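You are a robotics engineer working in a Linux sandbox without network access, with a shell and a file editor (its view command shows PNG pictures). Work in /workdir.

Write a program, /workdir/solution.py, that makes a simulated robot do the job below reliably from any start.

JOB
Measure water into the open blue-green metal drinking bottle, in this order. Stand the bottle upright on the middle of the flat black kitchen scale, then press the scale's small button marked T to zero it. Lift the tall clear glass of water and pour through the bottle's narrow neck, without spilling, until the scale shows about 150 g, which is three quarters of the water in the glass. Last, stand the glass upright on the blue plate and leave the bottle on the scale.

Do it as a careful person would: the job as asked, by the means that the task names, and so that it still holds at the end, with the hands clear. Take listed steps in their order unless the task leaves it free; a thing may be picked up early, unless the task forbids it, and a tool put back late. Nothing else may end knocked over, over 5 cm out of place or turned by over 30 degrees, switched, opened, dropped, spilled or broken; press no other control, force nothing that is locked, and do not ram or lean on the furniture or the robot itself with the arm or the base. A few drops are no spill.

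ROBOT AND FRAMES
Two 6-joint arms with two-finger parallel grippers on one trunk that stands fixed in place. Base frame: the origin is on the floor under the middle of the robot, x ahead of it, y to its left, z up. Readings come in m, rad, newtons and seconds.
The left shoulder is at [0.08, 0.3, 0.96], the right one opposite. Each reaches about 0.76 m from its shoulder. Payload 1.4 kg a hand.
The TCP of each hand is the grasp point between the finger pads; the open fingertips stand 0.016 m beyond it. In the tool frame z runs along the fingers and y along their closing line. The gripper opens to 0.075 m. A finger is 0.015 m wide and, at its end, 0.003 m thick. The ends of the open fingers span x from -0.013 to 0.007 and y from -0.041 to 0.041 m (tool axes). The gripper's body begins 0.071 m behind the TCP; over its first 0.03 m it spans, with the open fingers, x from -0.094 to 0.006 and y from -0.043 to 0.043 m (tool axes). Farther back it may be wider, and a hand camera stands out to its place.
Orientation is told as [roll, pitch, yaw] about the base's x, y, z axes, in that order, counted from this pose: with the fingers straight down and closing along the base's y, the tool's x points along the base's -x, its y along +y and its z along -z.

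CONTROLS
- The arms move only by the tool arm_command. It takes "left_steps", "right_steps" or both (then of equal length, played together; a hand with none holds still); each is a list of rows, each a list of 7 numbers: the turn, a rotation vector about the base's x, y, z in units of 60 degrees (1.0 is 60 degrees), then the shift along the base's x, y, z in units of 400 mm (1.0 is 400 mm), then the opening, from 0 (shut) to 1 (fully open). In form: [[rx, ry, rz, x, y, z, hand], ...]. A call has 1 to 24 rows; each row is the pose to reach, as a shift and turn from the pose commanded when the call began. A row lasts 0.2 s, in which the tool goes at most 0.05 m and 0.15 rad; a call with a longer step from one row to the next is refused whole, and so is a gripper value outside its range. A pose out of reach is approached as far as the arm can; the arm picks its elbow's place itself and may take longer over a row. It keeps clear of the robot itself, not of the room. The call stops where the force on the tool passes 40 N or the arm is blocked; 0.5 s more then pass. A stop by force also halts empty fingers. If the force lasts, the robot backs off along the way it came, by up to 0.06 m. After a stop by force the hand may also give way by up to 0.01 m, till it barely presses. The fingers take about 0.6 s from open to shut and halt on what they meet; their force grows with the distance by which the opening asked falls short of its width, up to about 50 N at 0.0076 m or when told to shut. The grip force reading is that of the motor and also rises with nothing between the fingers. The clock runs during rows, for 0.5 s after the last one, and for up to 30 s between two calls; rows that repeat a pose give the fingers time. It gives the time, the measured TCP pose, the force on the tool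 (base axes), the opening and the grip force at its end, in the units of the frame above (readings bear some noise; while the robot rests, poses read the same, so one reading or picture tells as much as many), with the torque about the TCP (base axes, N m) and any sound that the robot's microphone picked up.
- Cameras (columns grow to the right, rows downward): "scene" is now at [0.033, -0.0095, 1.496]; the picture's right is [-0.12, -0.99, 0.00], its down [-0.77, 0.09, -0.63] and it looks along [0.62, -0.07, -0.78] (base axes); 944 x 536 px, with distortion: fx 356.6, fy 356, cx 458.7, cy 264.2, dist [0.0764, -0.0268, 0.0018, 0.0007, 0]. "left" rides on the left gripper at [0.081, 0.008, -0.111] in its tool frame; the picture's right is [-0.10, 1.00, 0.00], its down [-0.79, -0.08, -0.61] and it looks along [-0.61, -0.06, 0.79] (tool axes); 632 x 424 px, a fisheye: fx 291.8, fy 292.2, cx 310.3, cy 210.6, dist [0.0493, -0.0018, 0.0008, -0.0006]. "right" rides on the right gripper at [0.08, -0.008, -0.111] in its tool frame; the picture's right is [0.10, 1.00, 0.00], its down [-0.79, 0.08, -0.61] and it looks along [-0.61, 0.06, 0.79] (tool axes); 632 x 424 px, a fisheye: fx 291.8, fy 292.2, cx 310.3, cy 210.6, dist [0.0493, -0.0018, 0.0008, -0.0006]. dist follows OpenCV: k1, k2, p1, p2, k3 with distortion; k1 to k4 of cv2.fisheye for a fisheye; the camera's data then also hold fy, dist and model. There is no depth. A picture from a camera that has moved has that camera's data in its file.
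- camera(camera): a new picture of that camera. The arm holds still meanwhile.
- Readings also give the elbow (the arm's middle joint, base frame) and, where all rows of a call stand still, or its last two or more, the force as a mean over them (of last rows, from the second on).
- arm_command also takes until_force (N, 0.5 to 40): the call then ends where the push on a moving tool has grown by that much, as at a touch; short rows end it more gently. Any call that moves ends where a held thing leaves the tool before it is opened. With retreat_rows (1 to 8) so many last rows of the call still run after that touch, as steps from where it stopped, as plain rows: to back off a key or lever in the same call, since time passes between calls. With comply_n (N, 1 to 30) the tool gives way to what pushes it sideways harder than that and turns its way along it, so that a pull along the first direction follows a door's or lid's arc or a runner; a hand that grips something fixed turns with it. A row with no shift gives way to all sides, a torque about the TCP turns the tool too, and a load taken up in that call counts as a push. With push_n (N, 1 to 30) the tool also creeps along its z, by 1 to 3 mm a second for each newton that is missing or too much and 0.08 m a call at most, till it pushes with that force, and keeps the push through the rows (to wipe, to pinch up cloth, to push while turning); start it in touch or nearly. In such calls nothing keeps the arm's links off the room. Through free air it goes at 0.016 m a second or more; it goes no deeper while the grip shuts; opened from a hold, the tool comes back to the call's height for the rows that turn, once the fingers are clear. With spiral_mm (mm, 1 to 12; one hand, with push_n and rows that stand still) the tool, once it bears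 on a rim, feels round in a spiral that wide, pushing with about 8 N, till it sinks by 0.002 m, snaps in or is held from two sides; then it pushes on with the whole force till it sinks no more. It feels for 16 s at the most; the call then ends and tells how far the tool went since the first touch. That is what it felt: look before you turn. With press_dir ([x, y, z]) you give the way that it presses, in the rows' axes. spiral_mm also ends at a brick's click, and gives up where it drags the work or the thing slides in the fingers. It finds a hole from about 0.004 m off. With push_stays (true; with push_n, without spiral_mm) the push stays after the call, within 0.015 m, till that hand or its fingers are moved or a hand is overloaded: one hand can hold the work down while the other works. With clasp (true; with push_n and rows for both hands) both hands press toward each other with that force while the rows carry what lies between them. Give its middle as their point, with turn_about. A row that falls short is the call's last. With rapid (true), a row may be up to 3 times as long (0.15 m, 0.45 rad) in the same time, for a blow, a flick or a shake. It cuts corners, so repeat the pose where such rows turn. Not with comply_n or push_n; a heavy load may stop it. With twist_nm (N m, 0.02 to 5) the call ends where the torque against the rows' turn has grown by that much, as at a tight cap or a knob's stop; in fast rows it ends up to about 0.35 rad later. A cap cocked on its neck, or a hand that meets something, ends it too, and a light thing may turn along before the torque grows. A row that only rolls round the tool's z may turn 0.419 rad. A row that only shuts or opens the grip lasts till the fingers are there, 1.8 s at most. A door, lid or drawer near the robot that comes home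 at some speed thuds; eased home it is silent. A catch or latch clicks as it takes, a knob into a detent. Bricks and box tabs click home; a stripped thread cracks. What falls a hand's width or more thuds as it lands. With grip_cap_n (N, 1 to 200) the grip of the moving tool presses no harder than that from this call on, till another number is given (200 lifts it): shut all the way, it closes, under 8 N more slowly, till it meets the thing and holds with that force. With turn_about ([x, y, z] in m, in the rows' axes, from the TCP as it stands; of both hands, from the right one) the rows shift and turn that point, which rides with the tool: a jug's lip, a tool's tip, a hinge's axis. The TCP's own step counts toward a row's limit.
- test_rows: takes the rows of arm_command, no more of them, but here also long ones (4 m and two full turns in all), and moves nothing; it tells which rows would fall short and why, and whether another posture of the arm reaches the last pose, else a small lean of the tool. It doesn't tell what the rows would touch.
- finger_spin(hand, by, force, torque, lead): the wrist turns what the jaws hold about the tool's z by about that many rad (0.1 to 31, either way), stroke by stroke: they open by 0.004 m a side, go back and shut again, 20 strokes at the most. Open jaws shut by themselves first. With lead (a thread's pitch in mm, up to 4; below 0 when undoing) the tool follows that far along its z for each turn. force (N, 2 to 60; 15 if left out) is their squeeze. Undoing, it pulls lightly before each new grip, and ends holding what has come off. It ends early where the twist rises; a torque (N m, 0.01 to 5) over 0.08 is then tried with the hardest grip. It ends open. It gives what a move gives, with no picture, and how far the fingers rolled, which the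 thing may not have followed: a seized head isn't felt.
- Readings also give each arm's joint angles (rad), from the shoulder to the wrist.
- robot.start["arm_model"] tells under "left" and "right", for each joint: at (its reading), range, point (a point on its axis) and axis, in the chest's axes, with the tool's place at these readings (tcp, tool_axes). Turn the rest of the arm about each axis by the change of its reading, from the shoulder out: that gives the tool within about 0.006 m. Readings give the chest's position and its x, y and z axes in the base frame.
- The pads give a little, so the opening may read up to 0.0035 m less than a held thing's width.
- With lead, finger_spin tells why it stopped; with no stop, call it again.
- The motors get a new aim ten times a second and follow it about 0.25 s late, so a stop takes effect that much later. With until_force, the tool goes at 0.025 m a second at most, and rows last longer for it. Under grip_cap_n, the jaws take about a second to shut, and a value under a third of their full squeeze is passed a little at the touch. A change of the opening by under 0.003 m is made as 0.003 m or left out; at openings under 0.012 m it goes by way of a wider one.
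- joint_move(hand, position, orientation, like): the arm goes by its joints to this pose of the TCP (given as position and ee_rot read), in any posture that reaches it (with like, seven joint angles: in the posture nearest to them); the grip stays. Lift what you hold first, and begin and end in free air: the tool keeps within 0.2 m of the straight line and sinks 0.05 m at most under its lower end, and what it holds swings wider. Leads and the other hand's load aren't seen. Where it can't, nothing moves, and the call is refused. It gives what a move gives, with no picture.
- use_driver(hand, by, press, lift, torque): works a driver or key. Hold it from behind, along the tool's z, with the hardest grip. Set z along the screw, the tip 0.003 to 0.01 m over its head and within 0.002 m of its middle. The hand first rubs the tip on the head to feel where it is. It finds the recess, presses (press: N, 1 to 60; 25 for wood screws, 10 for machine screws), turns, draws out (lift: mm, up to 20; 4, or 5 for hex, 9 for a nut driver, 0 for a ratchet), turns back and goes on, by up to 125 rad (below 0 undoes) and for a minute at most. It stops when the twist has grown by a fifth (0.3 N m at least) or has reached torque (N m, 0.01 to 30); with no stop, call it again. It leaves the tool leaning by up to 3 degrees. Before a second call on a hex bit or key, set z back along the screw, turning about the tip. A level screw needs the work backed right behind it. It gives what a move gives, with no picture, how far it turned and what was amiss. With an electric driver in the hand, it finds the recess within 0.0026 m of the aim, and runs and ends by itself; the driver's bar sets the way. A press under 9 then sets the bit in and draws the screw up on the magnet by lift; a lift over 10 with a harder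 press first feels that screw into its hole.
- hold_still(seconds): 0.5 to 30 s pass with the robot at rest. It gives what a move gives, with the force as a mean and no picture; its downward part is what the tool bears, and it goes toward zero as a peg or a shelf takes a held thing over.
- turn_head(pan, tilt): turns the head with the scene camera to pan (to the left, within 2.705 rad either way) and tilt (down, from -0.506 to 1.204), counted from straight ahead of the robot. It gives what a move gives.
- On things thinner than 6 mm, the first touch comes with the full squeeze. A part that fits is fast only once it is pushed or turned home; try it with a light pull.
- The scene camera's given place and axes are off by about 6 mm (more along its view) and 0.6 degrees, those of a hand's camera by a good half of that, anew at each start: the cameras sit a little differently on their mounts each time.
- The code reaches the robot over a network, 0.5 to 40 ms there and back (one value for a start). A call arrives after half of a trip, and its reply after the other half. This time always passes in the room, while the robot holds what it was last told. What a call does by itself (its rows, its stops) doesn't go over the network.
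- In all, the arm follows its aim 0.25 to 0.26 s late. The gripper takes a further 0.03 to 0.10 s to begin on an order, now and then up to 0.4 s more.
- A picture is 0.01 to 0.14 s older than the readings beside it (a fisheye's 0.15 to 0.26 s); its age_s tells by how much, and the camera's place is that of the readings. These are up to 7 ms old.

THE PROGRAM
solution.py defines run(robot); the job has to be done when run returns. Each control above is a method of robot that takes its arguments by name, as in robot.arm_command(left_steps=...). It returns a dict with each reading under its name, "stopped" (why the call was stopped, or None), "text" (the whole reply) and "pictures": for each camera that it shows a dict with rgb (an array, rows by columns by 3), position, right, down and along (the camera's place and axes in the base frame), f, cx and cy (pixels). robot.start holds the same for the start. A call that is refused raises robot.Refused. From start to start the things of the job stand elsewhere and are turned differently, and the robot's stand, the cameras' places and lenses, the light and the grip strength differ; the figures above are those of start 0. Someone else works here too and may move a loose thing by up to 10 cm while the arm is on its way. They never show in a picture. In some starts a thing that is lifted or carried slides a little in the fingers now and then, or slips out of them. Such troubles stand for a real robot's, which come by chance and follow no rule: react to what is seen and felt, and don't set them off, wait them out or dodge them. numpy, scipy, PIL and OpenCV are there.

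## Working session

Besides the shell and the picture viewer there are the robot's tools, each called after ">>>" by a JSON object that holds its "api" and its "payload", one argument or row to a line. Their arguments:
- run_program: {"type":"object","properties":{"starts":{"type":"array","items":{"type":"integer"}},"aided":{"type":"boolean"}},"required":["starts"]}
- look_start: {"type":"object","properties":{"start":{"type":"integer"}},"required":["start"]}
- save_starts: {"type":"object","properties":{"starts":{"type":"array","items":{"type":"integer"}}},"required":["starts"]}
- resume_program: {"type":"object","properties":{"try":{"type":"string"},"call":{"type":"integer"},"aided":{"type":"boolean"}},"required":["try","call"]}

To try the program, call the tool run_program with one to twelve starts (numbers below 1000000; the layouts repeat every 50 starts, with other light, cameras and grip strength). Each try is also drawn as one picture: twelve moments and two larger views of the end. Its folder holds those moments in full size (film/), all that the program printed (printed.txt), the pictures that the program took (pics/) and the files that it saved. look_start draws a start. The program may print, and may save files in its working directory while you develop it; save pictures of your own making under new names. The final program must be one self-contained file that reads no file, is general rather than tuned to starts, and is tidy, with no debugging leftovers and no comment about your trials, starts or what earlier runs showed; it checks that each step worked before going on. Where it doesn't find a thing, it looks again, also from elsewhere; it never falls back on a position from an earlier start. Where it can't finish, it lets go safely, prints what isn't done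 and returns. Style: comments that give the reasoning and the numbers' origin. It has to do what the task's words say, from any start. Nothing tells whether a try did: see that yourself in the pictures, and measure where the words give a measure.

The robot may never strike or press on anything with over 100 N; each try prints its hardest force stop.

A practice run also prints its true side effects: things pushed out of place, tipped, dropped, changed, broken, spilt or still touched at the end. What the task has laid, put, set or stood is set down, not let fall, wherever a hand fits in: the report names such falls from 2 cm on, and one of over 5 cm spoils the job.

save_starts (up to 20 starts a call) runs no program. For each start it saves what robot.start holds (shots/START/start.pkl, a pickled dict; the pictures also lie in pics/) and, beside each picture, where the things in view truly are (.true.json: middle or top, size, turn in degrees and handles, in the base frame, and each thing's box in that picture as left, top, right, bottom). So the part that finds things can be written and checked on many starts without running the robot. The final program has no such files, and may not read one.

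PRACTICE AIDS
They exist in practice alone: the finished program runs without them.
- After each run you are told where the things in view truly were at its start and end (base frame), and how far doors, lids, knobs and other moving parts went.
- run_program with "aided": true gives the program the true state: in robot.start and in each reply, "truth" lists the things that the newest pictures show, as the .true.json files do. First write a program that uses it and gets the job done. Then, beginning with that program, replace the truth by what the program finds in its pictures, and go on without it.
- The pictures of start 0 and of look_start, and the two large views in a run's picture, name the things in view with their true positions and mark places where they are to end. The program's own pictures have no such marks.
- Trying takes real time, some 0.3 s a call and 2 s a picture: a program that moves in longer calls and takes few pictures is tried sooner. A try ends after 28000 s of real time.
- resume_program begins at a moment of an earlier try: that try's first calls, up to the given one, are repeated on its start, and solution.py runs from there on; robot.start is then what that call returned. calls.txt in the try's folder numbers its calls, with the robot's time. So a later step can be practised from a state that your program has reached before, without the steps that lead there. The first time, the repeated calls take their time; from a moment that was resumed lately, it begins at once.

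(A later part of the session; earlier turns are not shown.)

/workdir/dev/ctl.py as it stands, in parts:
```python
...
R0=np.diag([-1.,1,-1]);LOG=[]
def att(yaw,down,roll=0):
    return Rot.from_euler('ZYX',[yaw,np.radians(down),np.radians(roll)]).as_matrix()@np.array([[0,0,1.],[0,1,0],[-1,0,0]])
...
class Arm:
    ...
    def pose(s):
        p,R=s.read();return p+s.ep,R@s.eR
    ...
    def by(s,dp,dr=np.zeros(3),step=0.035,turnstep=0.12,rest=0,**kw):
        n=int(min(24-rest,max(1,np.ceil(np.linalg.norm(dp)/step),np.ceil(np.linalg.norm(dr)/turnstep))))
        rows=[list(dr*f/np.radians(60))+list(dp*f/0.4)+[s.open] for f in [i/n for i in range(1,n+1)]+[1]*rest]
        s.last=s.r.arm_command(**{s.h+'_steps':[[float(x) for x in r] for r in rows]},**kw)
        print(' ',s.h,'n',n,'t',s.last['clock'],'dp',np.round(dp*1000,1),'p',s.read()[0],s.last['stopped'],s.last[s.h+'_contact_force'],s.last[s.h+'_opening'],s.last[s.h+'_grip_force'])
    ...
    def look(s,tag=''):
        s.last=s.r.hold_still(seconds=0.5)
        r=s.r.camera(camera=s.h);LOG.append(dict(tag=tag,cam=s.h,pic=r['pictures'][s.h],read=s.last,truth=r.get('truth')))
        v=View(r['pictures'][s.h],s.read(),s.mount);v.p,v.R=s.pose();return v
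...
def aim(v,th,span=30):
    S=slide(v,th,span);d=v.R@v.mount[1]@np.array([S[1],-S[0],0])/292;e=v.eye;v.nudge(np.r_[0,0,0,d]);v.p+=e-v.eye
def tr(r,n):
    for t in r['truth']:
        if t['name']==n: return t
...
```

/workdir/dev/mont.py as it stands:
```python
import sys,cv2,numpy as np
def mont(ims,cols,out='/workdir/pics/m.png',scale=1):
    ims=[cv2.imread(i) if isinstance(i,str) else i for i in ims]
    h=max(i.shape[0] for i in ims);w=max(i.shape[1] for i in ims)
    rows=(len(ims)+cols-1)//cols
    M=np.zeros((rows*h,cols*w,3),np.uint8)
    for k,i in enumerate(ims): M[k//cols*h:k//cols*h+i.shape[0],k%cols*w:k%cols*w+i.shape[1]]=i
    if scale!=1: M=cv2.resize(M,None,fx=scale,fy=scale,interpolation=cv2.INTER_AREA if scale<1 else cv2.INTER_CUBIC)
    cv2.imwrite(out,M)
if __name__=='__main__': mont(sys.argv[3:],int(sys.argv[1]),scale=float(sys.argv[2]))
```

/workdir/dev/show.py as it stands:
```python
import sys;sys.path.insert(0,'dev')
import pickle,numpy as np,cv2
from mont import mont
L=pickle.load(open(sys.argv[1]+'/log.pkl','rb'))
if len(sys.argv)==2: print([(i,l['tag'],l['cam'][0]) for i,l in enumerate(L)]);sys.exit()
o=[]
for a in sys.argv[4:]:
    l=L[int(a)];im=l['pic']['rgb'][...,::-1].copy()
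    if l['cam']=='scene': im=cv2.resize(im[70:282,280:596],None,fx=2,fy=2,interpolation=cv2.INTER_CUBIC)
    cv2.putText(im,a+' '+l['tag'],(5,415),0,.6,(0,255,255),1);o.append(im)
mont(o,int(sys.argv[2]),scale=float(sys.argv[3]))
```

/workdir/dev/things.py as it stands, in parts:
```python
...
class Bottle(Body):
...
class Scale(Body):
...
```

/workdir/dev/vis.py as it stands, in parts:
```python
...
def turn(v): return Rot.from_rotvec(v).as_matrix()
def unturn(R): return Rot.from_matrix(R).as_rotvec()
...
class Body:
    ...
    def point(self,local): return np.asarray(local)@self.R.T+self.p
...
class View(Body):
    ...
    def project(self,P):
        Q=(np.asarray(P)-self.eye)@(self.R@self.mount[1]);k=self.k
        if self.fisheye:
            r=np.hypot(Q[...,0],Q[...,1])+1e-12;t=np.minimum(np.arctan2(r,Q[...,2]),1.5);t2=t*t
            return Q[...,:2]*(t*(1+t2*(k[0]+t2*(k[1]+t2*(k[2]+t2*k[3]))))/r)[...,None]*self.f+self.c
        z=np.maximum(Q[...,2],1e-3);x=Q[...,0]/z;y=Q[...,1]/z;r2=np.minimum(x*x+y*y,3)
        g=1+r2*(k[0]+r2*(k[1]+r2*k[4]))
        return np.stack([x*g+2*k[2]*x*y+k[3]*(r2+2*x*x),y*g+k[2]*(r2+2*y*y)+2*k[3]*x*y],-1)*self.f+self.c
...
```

>>> {"api": "resume_program", "payload": {
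  "try": "005_start0",
  "call": 104,
  "aided": true
}}

```text
start 0: the program ran to its end; ended at 176 s after 109 calls; force stops 0; side effects: tall glass tipped; spilled 112 ml or g; something was spilt; picture: runs/006_start0/film.png
truly, at the start (base frame, m): drinking bottle middle [0.598, 0.198, 1.007], turned -147.0 degrees; kitchen scale pan top [0.698, 0.05, 0.928], turned -90.0 degrees; kitchen scale tare button middle [0.594, -0.005, 0.929], slid to -0.0 (shut 0.0, open 0.002); tall glass middle [0.583, -0.177, 0.985], turned -112.0 degrees; side plate middle [0.805, -0.14, 0.92], turned -90.0 degrees; dishwasher power button middle [0.477, 0.288, 0.771], slid to -0.0 (shut 0.0, open 0.002); dishwasher program dial middle [0.468, 0.228, 0.777], turned to 0.0 degrees (shut 0.0, open 240.0); steel scourer middle [0.68, -0.3, 0.926]; dishwasher start button middle [0.477, -0.052, 0.771], slid to -0.0 (shut 0.0, open 0.002); mug middle [0.6, -0.618, 0.957], turned -90.0 degrees; top drawer middle [0.686, -0.51, 0.778], slid to 0.0 (shut 0.0, open 0.475); kitchen scale middle [0.68, 0.05, 0.919], turned -90.0 degrees; dish brush middle [0.77, -0.42, 0.93], turned -90.0 degrees; teaspoon middle [0.8, -0.27, 0.917], turned -5.0 degrees; second drawer middle [0.686, -0.51, 0.634], slid to 0.0 (shut 0.0, open 0.475); side plate middle [0.835, 0.31, 0.92], turned -90.0 degrees
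truly, at the end (base frame, m): drinking bottle middle [0.693, 0.054, 1.025], turned -158.0 degrees; kitchen scale pan top [0.698, 0.05, 0.928], turned -90.0 degrees; kitchen scale tare button middle [0.594, -0.005, 0.929], slid to -0.0 (shut 0.0, open 0.002); tall glass middle [0.684, -0.06, 0.949], turned 110.0 degrees; side plate middle [0.805, -0.141, 0.92], turned -91.0 degrees; kitchen scale middle [0.68, 0.05, 0.919], turned -90.0 degrees; side plate middle [0.835, 0.31, 0.92], turned -90.0 degrees; measuring jug middle [0.975, -0.21, 0.982], turned -90.0 degrees; carrot top middle [0.986, 0.108, 0.931], turned 0.0 degrees; wall cupboard light button middle [0.939, 0.09, 1.406], slid to -0.0 (shut 0.0, open 0.002); radish top middle [0.963, 0.151, 0.923], turned -119.0 degrees; teaspoon middle [0.8, -0.27, 0.917], turned -5.0 degrees; saucer middle [0.985, 0.135, 0.92], turned -90.0 degrees; dishwasher program dial middle [0.468, 0.228, 0.777], turned to 0.0 degrees (shut 0.0, open 240.0); steel scourer middle [0.68, -0.3, 0.926]; knob middle [1.105, 0.035, 1.185], turned -90.0 degrees
truly, parts that move: kitchen scale tare button slides from 0 (shut) to 2 (open) mm: -0 at the start, -0 to 0.9 on the way, -0 at the end; dishwasher power button slides from 0 (shut) to 2 (open) mm: -0 at the start, -0 to -0 on the way, -0 at the end; dishwasher program dial turns from 0 (shut) to 240 (open) degrees: 0 at the start, 0 to 0 on the way, 0 at the end; dishwasher start button slides from 0 (shut) to 2 (open) mm: -0 at the start, -0 to -0 on the way, -0 at the end; top drawer slides from 0 (shut) to 475 (open) mm: 0 at the start, 0 to 0 on the way, 0 at the end; second drawer slides from 0 (shut) to 475 (open) mm: 0 at the start, 0 to 0 on the way, 0 at the end; wall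 cupboard light button slides from 0 (shut) to 2 (open) mm: -0 at the start, -0 to -0 on the way, -0 at the end
0.7372 0.001  1.1733] None [5.5, 3.4, 4.3] 0.0 27.4
th 71 69.67911881735905
{'name': 'tall glass', 'centre': [0.684, -0.06, 0.949], 'size': [0.064, 0.062, 0.15], 'yaw': 110.0, 'tilt': 81, 'foot_top_z': [0.895, 1.004]}
  right n 4 t 152.2 dp [-3.  -2.1  2.1] p [0.7378 0.0022 1.171 ] None [-8.0, -4.1, -5.9] 0.0 27.5
th 74 72.24707033409571
{'name': 'tall glass', 'centre': [0.684, -0.06, 0.949], 'size': [0.064, 0.062, 0.15], 'yaw': 110.0, 'tilt': 81, 'foot_top_z': [0.895, 1.004]}
  right n 4 t 156.4 dp [-4.  -2.9  6.6] p [0.7394 0.0036 1.1688] None [6.5, 3.1, 3.5] 0.0 28.4
th 76 73.95063876589545
{'name': 'tall glass', 'centre': [0.684, -0.06, 0.949], 'size': [0.064, 0.062, 0.15], 'yaw': 110.0, 'tilt': 81, 'foot_top_z': [0.895, 1.004]}
  right n 4 t 160.4 dp [-6.  -3.8 10.9] p [0.739  0.0026 1.1722] None [-5.9, -2.6, -3.2] 0.0 27.9
th 78 75.03525328248334
{'name': 'tall glass', 'centre': [0.684, -0.06, 0.949], 'size': [0.064, 0.062, 0.15], 'yaw': 110.0, 'tilt': 81, 'foot_top_z': [0.895, 1.004]}
  right n 4 t 165.7 dp [-6.  -2.5  8.6] p [0.7357 0.001  1.1863] None [4.2, 3.2, 3.2] 0.0 27.2
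th 79 77.27594149739795
{'name': 'tall glass', 'centre': [0.684, -0.06, 0.949], 'size': [0.064, 0.062, 0.15], 'yaw': 110.0, 'tilt': 81, 'foot_top_z': [0.895, 1.004]}
  right n 3 t 170.0 dp [-2.8 -0.7 -4.6] p [0.7367 0.003  1.1822] None [-8.6, -4.9, -6.8] 0.0 28.4
th 80 78.57740061380926
{'name': 'tall glass', 'centre': [0.684, -0.06, 0.949], 'size': [0.064, 0.062, 0.15], 'yaw': 110.0, 'tilt': 81, 'foot_top_z': [0.895, 1.004]}
  right n 5 t 174.6 dp [ -1.5  -5.2 -17.4] p [ 0.7368 -0.0052  1.1626] None [-5.4, -2.9, -4.0] 0.0 27.6
[{'name': 'drinking bottle', 'centre': [0.693, 0.054, 1.025], 'size': [0.068, 0.067, 0.195], 'yaw': -158.0, 'tilt': 0, 'foot_top_z': [0.928, 1.123]}, {'name': 'kitchen scale pan', 'top': [0.698, 0.05, 0.928], 'size': [0.146, 0.14], 'yaw': -90.0}, {'name': 'kitchen scale tare button', 'centre': [0.594, -0.005, 0.929], 'handles': [[0.594, -0.005, 0.931]], 'moves': 'slides', 'axis': [0.0, 0.0, -1.0], 'now': -0.0, 'shut_open': [0.0, 0.002]}, {'name': 'tall glass', 'centre': [0.684, -0.06, 0.949], 'size': [0.064, 0.062, 0.15], 'yaw': 110.0, 'tilt': 81, 'foot_top_z': [0.895, 1.004]}, {'name': 'side plate', 'centre': [0.805, -0.141, 0.92], 'size': [0.2, 0.197, 0.02], 'yaw': -91.0, 'tilt': 0, 'foot_top_z': [0.91, 0.93]}, {'name': 'kitchen scale', 'centre': [0.68, 0.05, 0.919], 'size': [0.17, 0.22, 0.018], 'yaw': -90.0, 'tilt': 0, 'foot_top_z': [0.91, 0.928]}]
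```

```bash
cd /workdir; head -62 runs/006_start0/printed.txt | cut -c1-230 | sed "s/'size.*'yaw'/'yaw'/"; python3 dev/show.py runs/006_start0
```

```text
dict_keys(['stopped', 'text', 'clock', 'left_position', 'left_ee_rot', 'left_contact_force', 'left_moment', 'left_opening', 'left_grip_force', 'left_joint angles', 'left_elbow', 'right_position', 'right_ee_rot', 'right_contact_for
  right n 3 t 88.4 dp [ 3.9  2.3 35.1] p [ 0.5746 -0.1816  1.0324] None [-2.6, -0.8, -6.9] 0.0616 50.1
  right n 2 t 89.3 dp [ 2.4  2.5 22.7] p [ 0.5803 -0.1773  1.0529] None [0.6, 0.4, -6.3] 0.0616 49.4
  right n 1 t 90.0 dp [-3.3 -1.8  2.2] p [ 0.579  -0.1783  1.0611] None [6.3, 1.7, -5.3] 0.0616 50.0
  right n 1 t 90.8 dp [-2.  -0.8 -6. ] p [ 0.577  -0.1792  1.0572] None [5.0, 1.8, -4.6] 0.0616 49.8
{'name': 'tall glass', 'centre': [0.583, -0.178, 1.024], 'yaw': -112.0, 'tilt': 0, 'foot_top_z': [0.949, 1.099]}
  left n 14 t 95.3 dp [ 89.3 -99.8  32.3] p [0.3294 0.3001 1.1301] None [-2.3, 0.9, 3.1] 0.0749 0.0
  left n 9 t 97.6 dp [ 267.4 -155.   -16.1] p [0.594  0.1459 1.1154] None [-8.5, 1.6, -1.5] 0.0749 0.0
  left n 1 t 98.3 dp [ 2.8 -0.8 -1.4] p [0.5978 0.1452 1.1127] None [-7.2, 0.4, -0.9] 0.0749 0.0
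  right n 7 t 101.8 dp [58.7 66.1 52.6] p [ 0.6375 -0.1176  1.1676] stopped in row 7 (right hand): the held thing left the tool; the commanded pose is now the measured one [0.9, 1.1, 0.3] 0.0 27.8
  right n 14 t 104.7 dp [134.1  73.8 -47.6] p [ 0.7439 -0.0594  1.133 ] None [-5.1, -2.8, -0.6] 0.0 27.5
  right n 3 t 105.5 dp [ 27.7  15.6 -13. ] p [ 0.7449 -0.0593  1.1262] None [-1.3, -0.8, 0.1] 0.0 27.0
  right n 3 t 106.2 dp [26.7 15.5 -6.2] p [ 0.7445 -0.0587  1.1251] None [-3.7, -1.9, -0.8] 0.0 27.7
  right n 3 t 107.1 dp [27.1 14.9 -5.1] p [ 0.7461 -0.0581  1.1235] None [5.3, 1.9, -1.0] 0.0 27.7
  right n 3 t 107.8 dp [25.5 14.3 -3.5] p [ 0.7445 -0.0587  1.1328] None [-6.5, -3.4, -0.7] 0.0 27.8
  right n 3 t 108.5 dp [ 27.1  14.9 -12.8] p [ 0.7442 -0.0585  1.133 ] None [-4.2, -1.5, -0.6] 0.0 27.7
[(48, 61)]
[-2.3911  1.698  -4.2877] [-1.0606  0.8255  1.738 ]
{'name': 'tall glass', 'centre': [0.685, -0.06, 0.949], 'yaw': 110.0, 'tilt': 81, 'foot_top_z': [0.895, 1.004]}
  right n 7 t 111.6 dp [18.3 25.1 15.8] p [ 0.7449 -0.0555  1.134 ] None [-3.1, -0.7, 0.7] 0.0 27.9
  right n 6 t 112.5 dp [17.5 22.2 14.8] p [ 0.7491 -0.0522  1.1123] None [1.2, -0.6, -1.1] 0.0 28.1
  right n 5 t 113.4 dp [13.3 18.9 36.5] p [ 0.7508 -0.0488  1.1226] None [0.6, 0.2, -1.8] 0.0 27.1
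  right n 4 t 114.1 dp [11.6 15.5 26.2] p [ 0.7518 -0.0468  1.1143] None [0.5, -0.2, -4.6] 0.0 28.1
  right n 4 t 114.8 dp [10.6 13.5 34.5] p [ 0.751  -0.0471  1.1214] None [-1.5, -0.6, -3.0] 0.0 27.7
  right n 4 t 115.5 dp [11.4 13.8 27.4] p [ 0.7493 -0.047   1.1331] None [-2.2, -1.7, -0.1] 0.0 28.0
[(55, 64)]
[-2.2725  0.5146 -5.8749] [-1.9383  0.7286  1.9064]
{'name': 'tall glass', 'centre': [0.684, -0.06, 0.949], 'yaw': 110.0, 'tilt': 81, 'foot_top_z': [0.895, 1.004]}
  right n 7 t 119.0 dp [-0.9 30.1 31. ] p [ 0.7451 -0.0353  1.1557] None [-0.2, 0.1, 0.3] 0.0 28.3
  right n 4 t 119.9 dp [ 3.  18.3 10.8] p [ 0.7436 -0.0319  1.1596] None [-0.3, -0.6, 0.7] 0.0 27.8
  right n 3 t 120.8 dp [ 4.5 14.9  6.9] p [ 0.7472 -0.027   1.1452] None [-0.5, -0.7, -1.4] 0.0 27.7
  right n 2 t 121.5 dp [ 0.9 10.  21.3] p [ 0.7489 -0.0243  1.139 ] None [-0.6, -1.0, -3.9] 0.0 28.1
  right n 3 t 122.2 dp [-0.8  7.3 27.5] p [ 0.7454 -0.0254  1.1548] None [0.5, -1.0, -2.6] 0.0 27.9
  right n 2 t 123.0 dp [ 2.7  8.4 11.7] p [ 0.7448 -0.0237  1.1555] None [-0.2, -1.1, -1.8] 0.0 28.1
[(51, 65)]
[-1.7021  1.2261 -9.25  ] [-2.214   1.0815  1.4823]
{'name': 'tall glass', 'centre': [0.684, -0.06, 0.949], 'yaw': 110.0, 'tilt': 81, 'foot_top_z': [0.895, 1.004]}
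  right n 3 t 126.2 dp [-9.6 21.3  8.5] p [ 0.734  -0.0032  1.1624] None [4.3, 1.2, 1.2] 0.0 27.9
[(44, 54)]
[-4.3971 -5.3832 10.3897] [ 2.183  -1.6335  0.0229]
{'name': 'tall glass', 'centre': [0.684, -0.06, 0.949], 'yaw': 110.0, 'tilt': 81, 'foot_top_z': [0.895, 1.004]}
  right n 3 t 129.4 dp [ 0.8  0.6 -3.8] p [ 0.7346 -0.0032  1.1676] None [-0.3, 0.0, 1.7] 0.0 27.5
th 59 59.007266358980246
{'name': 'tall glass', 'centre': [0.684, -0.06, 0.949], 'yaw': 110.0, 'tilt': 81, 'foot_top_z': [0.895, 1.004]}
  right n 3 t 133.6 dp [ 0.7  0.8 -5.2] p [ 0.7341 -0.0023  1.1739] None [6.8, 4.1, 4.2] 0.0 27.7
th 62 61.48762770498624
{'name': 'tall glass', 'centre': [0.684, -0.06, 0.949], 'yaw': 110.0, 'tilt': 81, 'foot_top_z': [0.895, 1.004]}
  right n 4 t 138.0 dp [ 1.1  0.  -8.2] p [ 0.7375 -0.0003  1.1649] None [-2.1, -1.6, -1.4] 0.0 28.0
th 65 63.73349955019983
{'name': 'tall glass', 'centre': [0.684, -0.06, 0.949], 'yaw': 110.0, 'tilt': 81, 'foot_top_z': [0.895, 1.004]}
  right n 4 t 143.5 dp [-2.5 -1.4  3.3] p [0.7375 0.0002 1.1659] None [-2.8, -1.6, -1.4] 0.0 27.9
th 68 66.64447187815976
{'name': 'tall glass', 'centre': [0.684, -0.06, 0.949], 'yaw': 110.0, 'tilt': 81, 'foot_top_z': [0.895, 1.004]}
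  right n 4 t 147.9 dp [-2.9 -1.8  6.3] p [0.7372 0.001  1.1733] None [5.5, 3.4, 4.3] 0.0 27.4
th 71 69.67911881735905
{'name': 'tall glass', 'centre': [0.684, -0.06, 0.949], 'yaw': 110.0, 'tilt': 81, 'foot_top_z': [0.895, 1.004]}
  right n 4 t 152.2 dp [-3.  -2.1  2.1] p [0.7378 0.0022 1.171 ] None [-8.0, -4.1, -5.9] 0.0 27.5
th 74 72.24707033409571
{'name': 'tall glass', 'centre': [0.684, -0.06, 0.949], 'yaw': 110.0, 'tilt': 81, 'foot_top_z': [0.895, 1.004]}
  right n 4 t 156.4 dp [-4.  -2.9  6.6] p [0.7394 0.0036 1.1688] None [6.5, 3.1, 3.5] 0.0 28.4
th 76 73.95063876589545
{'name': 'tall glass', 'centre': [0.684, -0.06, 0.949], 'yaw': 110.0, 'tilt': 81, 'foot_top_z': [0.895, 1.004]}
[(0, 'glass up', 'r'), (1, 'glass up', 's'), (2, 'watch', 'l'), (3, 'tilt 20', 'r'), (4, 'tilt 20', 'l'), (5, 'tilt 20', 's'), (6, 'tilt 40', 'r'), (7, 'tilt 40', 'l'), (8, 'tilt 40', 's'), (9, 'tilt 52', 'r'), (10, 'tilt 52', 'l'), (11, 'tilt 52', 's'), (12, 'tilt 56', 'r'), (13, 'tilt 56', 'l'), (14, 'tilt 56', 's'), (15, 'tilt 59', 'l'), (16, 'tilt 59', 's'), (17, 'tilt 62', 'l'), (18, 'tilt 62', 's'), (19, 'tilt 65', 'l'), (20, 'tilt 65', 's'), (21, 'tilt 65', 'r'), (22, 'tilt 68', 'l'), (23, 'tilt 68', 's'), (24, 'tilt 71', 'l'), (25, 'tilt 71', 's'), (26, 'tilt 74', 'l'), (27, 'tilt 74', 's'), (28, 'tilt 76', 'l'), (29, 'tilt 76', 's'), (30, 'tilt 78', 'l'), (31, 'tilt 78', 's'), (32, 'tilt 78', 'r'), (33, 'tilt 79', 'l'), (34, 'tilt 79', 's'), (35, 'tilt 80', 'l'), (36, 'tilt 80', 's'), (37, 'back', 'l')]
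```

```bash
cd /workdir; python3 dev/show.py runs/006_start0 3 1 0 2 12 19 20 32; ls runs/006_start0/film; sed -n 100,120p runs/006_start0/calls.txt
```

```text
00_0s.png
01_17s.png
02_40s.png
03_56s.png
04_72s.png
05_92s.png
06_111s.png
07_124s.png
08_132s.png
09_147s.png
10_163s.png
11_176s.png
100 84.7 s camera
101 86.2 s arm_command
102 87.2 s hold_still
103 87.2 s camera
104 87.2 s camera
105 88.4 s arm_command
106 89.3 s arm_command
107 90.0 s arm_command
108 90.8 s arm_command
109 91.8 s hold_still
110 91.8 s camera
111 91.9 s camera
112 95.3 s arm_command
113 97.6 s arm_command
114 98.3 s arm_command
115 99.3 s hold_still
116 99.3 s camera
117 101.8 s arm_command
118 104.7 s arm_command
119 105.5 s arm_command
120 106.2 s arm_command
```

View /workdir/pics/m.png

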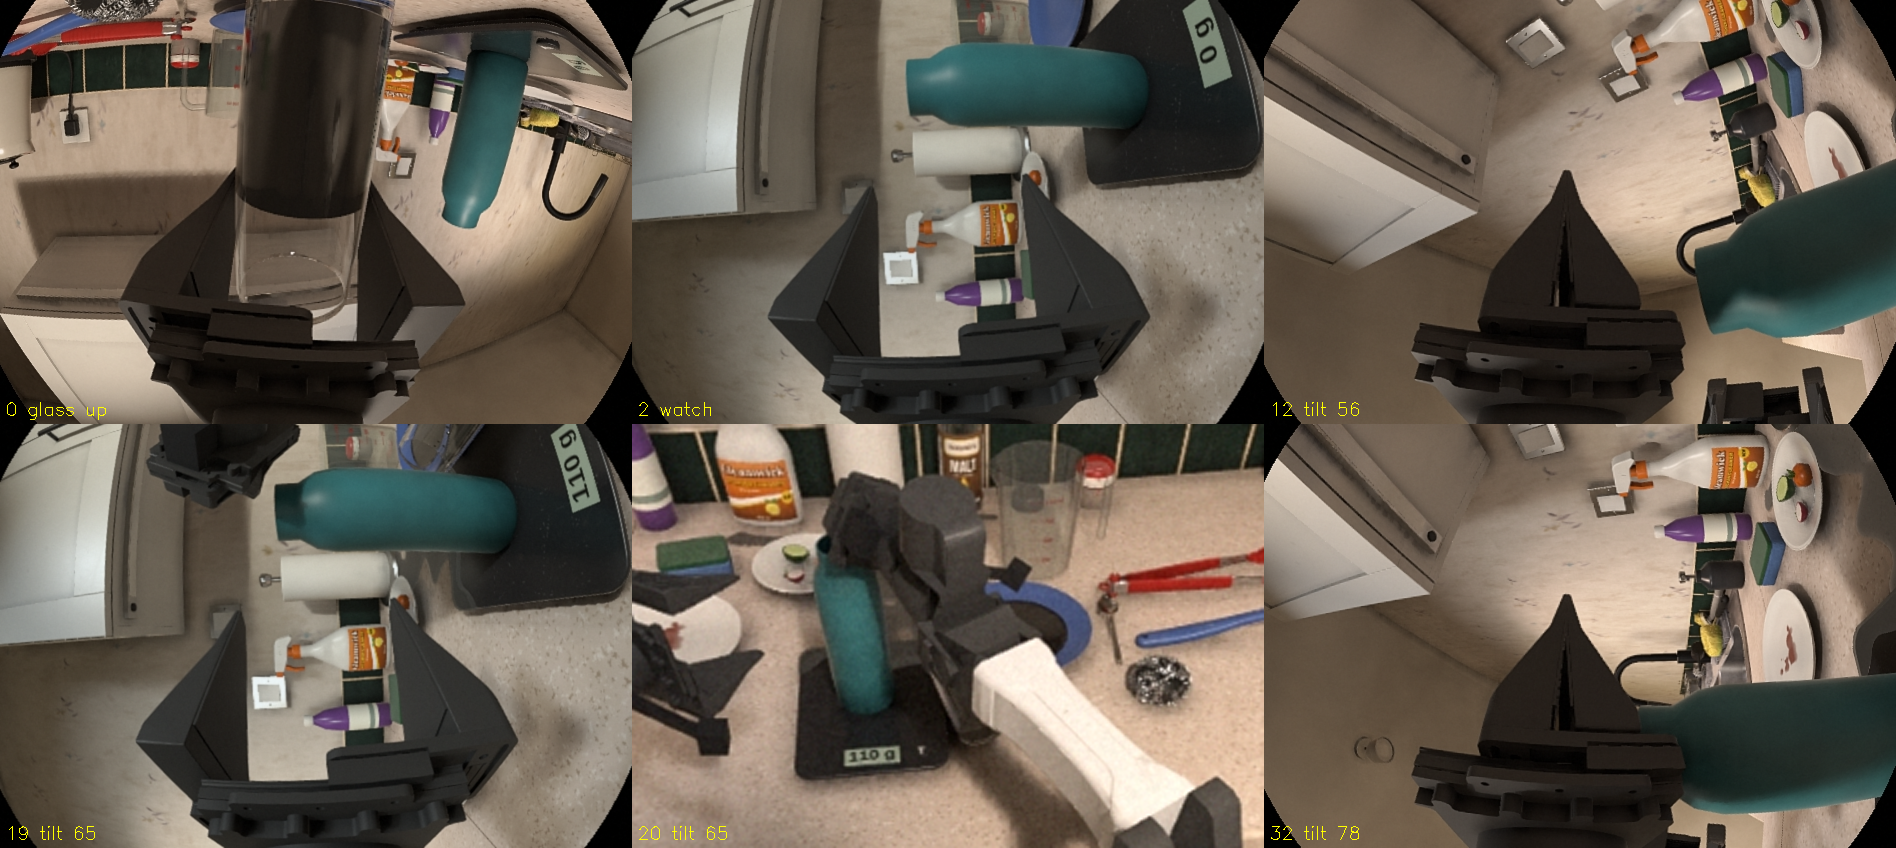

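```bash
cd /workdir; cat > solution.py <<'E'
import sys
sys.path.insert(0,'/workdir/dev')
from ctl import *
def run(robot):
    try: job(robot)
    finally: pickle.dump(LOG,open('log.pkl','wb'))
def job(robot):
    a=Arm(robot,'right');a.open=0
    prev=pickle.load(open('/workdir/runs/005_start0/log.pkl','rb'))[28]['read']
    Rr=Rot.from_euler('xyz',prev['right_ee_rot']).as_matrix()@R0
    a.ep=np.array([4.3,3.2,-9.7])/1000;a.eR=Rr.T@turn(np.radians([1.29,2.45,-.13]))@Rr
    p,R=a.pose();p1=np.array([.64,-.11,1.10]);R1=att(.37,10)
    for i in range(9):
        a.look('step');g=tr(LOG[-1],'tall glass');q,Q=a.pose();print(g['centre'],g['tilt'],Q.T@(g['centre']-q)*1000)
        a.by((p1-p)/7,unturn(R1@R.T)/7)
        if a.last['stopped']: print(a.last['text']);a.look('lost');break
E
```

```text
(no output)
```

>>> {"api": "resume_program", "payload": {
  "try": "006_start0",
  "call": 116,
  "aided": true
}}

```text
start 0: the program ran to its end; ended at 109 s after 14 calls; force stops 0; side effects: none; picture: runs/007_start0/film.png
truly, at the start (base frame, m): drinking bottle middle [0.598, 0.198, 1.007], turned -147.0 degrees; kitchen scale pan top [0.698, 0.05, 0.928], turned -90.0 degrees; kitchen scale tare button middle [0.594, -0.005, 0.929], slid to -0.0 (shut 0.0, open 0.002); tall glass middle [0.583, -0.177, 0.985], turned -112.0 degrees; side plate middle [0.805, -0.14, 0.92], turned -90.0 degrees; dishwasher power button middle [0.477, 0.288, 0.771], slid to -0.0 (shut 0.0, open 0.002); dishwasher program dial middle [0.468, 0.228, 0.777], turned to 0.0 degrees (shut 0.0, open 240.0); steel scourer middle [0.68, -0.3, 0.926]; dishwasher start button middle [0.477, -0.052, 0.771], slid to -0.0 (shut 0.0, open 0.002); mug middle [0.6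, -0.618, 0.957], turned -90.0 degrees; top drawer middle [0.686, -0.51, 0.778], slid to 0.0 (shut 0.0, open 0.475); kitchen scale middle [0.68, 0.05, 0.919], turned -90.0 degrees; dish brush middle [0.77, -0.42, 0.93], turned -90.0 degrees; teaspoon middle [0.8, -0.27, 0.917], turned -5.0 degrees; second drawer middle [0.686, -0.51, 0.634], slid to 0.0 (shut 0.0, open 0.475); side plate middle [0.835, 0.31, 0.92], turned -90.0 degrees
truly, at the end (base frame, m): drinking bottle middle [0.693, 0.054, 1.025], turned -158.0 degrees; kitchen scale pan top [0.698, 0.05, 0.928], turned -90.0 degrees; kitchen scale tare button middle [0.594, -0.005, 0.929], slid to -0.0 (shut 0.0, open 0.002); tall glass middle [0.628, -0.141, 0.985], turned -110.0 degrees; side plate middle [0.805, -0.14, 0.92], turned -90.0 degrees; kitchen scale middle [0.68, 0.05, 0.919], turned -90.0 degrees; steel scourer middle [0.68, -0.3, 0.926]; teaspoon middle [0.8, -0.27, 0.917], turned -5.0 degrees; side plate middle [0.835, 0.31, 0.92], turned -90.0 degrees; dishwasher program dial middle [0.468, 0.228, 0.777], turned to 0.0 degrees (shut 0.0, open 240.0); dishwasher power button middle [0.477, 0.288, 0.771], slid to -0.0 (shut 0.0, open 0.002); measuring jug middle [0.975, -0.21, 0.982], turned -90.0 degrees; dishwasher start button middle [0.477, -0.052, 0.771], slid to -0.0 (shut 0.0, open 0.002); dish brush middle [0.77, -0.42, 0.93], turned -90.0 degrees; radish top middle [0.963, 0.151, 0.923], turned -119.0 degrees; carrot top middle [0.986, 0.108, 0.931], turned 0.0 degrees
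truly, parts that move: kitchen scale tare button slides from 0 (shut) to 2 (open) mm: -0 at the start, -0 to -0 on the way, -0 at the end; dishwasher power button slides from 0 (shut) to 2 (open) mm: -0 at the start, -0 to -0 on the way, -0 at the end; dishwasher program dial turns from 0 (shut) to 240 (open) degrees: 0 at the start, 0 to 0 on the way, 0 at the end; dishwasher start button slides from 0 (shut) to 2 (open) mm: -0 at the start, -0 to -0 on the way, -0 at the end; top drawer slides from 0 (shut) to 475 (open) mm: 0 at the start, 0 to 0 on the way, 0 at the end; second drawer slides from 0 (shut) to 475 (open) mm: 0 at the start, 0 to 0 on the way, 0 at the end
[0.584, -0.177, 1.022] 0 [23.6926 -1.6277  7.8403]
  right n 1 t 101.0 dp [8.4 9.4 7.6] p [ 0.5815 -0.1736  1.0716] None [-6.5, -1.2, -6.3] 0.0612 49.0
[0.59, -0.174, 1.038] 1 [23.1207 -4.517   7.5126]
  right n 1 t 102.7 dp [8.4 9.4 7.6] p [ 0.5915 -0.1643  1.0764] None [-8.5, -3.9, -8.5] 0.0612 48.4
[0.6, -0.165, 1.043] 2 [23.07   -5.0138  7.2302]
  right n 1 t 104.5 dp [8.4 9.4 7.6] p [ 0.6    -0.1542  1.0848] None [-7.4, -2.4, -7.1] 0.0612 48.9
[0.609, -0.154, 1.051] 2 [23.3115 -4.2263  7.765 ]
  right n 1 t 107.5 dp [8.4 9.4 7.6] p [ 0.617  -0.1416  1.1324] stopped in row 1 (right hand): the held thing left the tool; the commanded pose is now the measured one [0.3, 0.0, 0.0] 0.0 33.8
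clock: 107.5
left_position: [0.5979, 0.1461, 1.1144]
left_ee_rot: [-1.565, -0.002, 0.95]
left_contact_force: [0.3, 0.4, 0.9]
left_moment: [0.01, 0.01, 0.01]
left_opening: 0.0749
left_grip_force: 0.0
left_joint angles: [0.049, 0.384, 0.0, 1.787, -0.595, 0.998, 1.566]
left_elbow: [0.1792, 0.2939, 1.2052]
right_position: [0.617, -0.1416, 1.1324]
right_ee_rot: [-1.375, -1.536, 1.682]
right_contact_force: [0.3, 0.0, 0.0]
right_moment: [-0.02, 0.03, 0.01]
right_opening: 0.0
right_grip_force: 33.8
right_joint angles: [0.269, 0.267, 0.0, 1.691, -0.379, 1.531, -0.035]
right_elbow: [0.146, -0.276, 1.2151]
right joints allow a turn about the tool's z of: [2.094, -1.92]
chest position: [0.0, -0.0001, 0.96]
chest axes: [[1.0, 0.0, 0.0], [0.0, 1.0, 0.0], [0.0, 0.0, 1.0]]
head pan, tilt: [-0.119, 0.892]
stopped in row 1 (right hand): the held thing left the tool; the commanded pose is now the measured one
```

```bash
cd /workdir; df -h . | tail -1; fc-list 2>/dev/null | head; find / \( -name "*.ttf" -o -name "*.otf" \) 2>/dev/null | head; python3 -c "import PIL;print(PIL.__version__)"; cat > dev/disp.py <<'E'
import sys;sys.path.insert(0,'dev')
from ctl import *;from mont import mont
from PIL import Image,ImageDraw,ImageFont
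o=[]
for run,i,h in(('006',2,'left'),('006',19,'left'),('005',15,'right')):
    l=pickle.load(open(f'runs/{run}_start0/log.pkl','rb'))[i]
    rd=(np.array(l['read'][h+'_position']),Rot.from_euler('xyz',l['read'][h+'_ee_rot']).as_matrix()@R0)
    v=View(l['pic'],rd);b=Bottle([.693,.054,.928]);sc=Scale([.68,.05,.91]);v.p+=[0,0,-.01]
    aim(v,[b,sc],40);print(fit([(v,b),(v,sc)],{v:[.01]*3+[.05]*3},(14,10,7,5,3,2,2)),(v.p-rd[0])*1000,np.degrees(unturn(v.R@rd[1].T)))
    gx,gy=np.meshgrid(np.arange(20,-20,-1/8)/1000,np.arange(40,-75,-1/8)/1000,indexing='ij')
    im=cv2.remap(v.rgb,v.project(sc.point(np.stack([gx-.086,gy,0*gx+.0185],-1))).astype(np.float32),None,cv2.INTER_CUBIC)
    o.append(np.clip(im,0,255).astype(np.uint8)[...,::-1])
im=Image.new('RGB',(920,320),(180,200,180));d=ImageDraw.Draw(im);d.text((320,160),'124 g',font=ImageFont.load_default(140),fill=0,anchor='mm',stroke_width=3);o.append(np.array(im))
mont(o,2,scale=.8)
E
python3 dev/disp.py
```

```text
/dev/vda        252G  1.7G   80G   3% /
12.3.0
[(99, 108), (40, 81)] [ 12.104    2.2435 -10.5388] [-1.5485  3.9339 -0.6054]
[(95, 108), (31, 81)] [ 11.022    1.6976 -11.5114] [-1.5664  3.5886 -0.5853]
[(41, 110), (87, 134)] [-1.9781  0.4251 -8.2561] [-0.1234  2.5855 -1.0204]
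```

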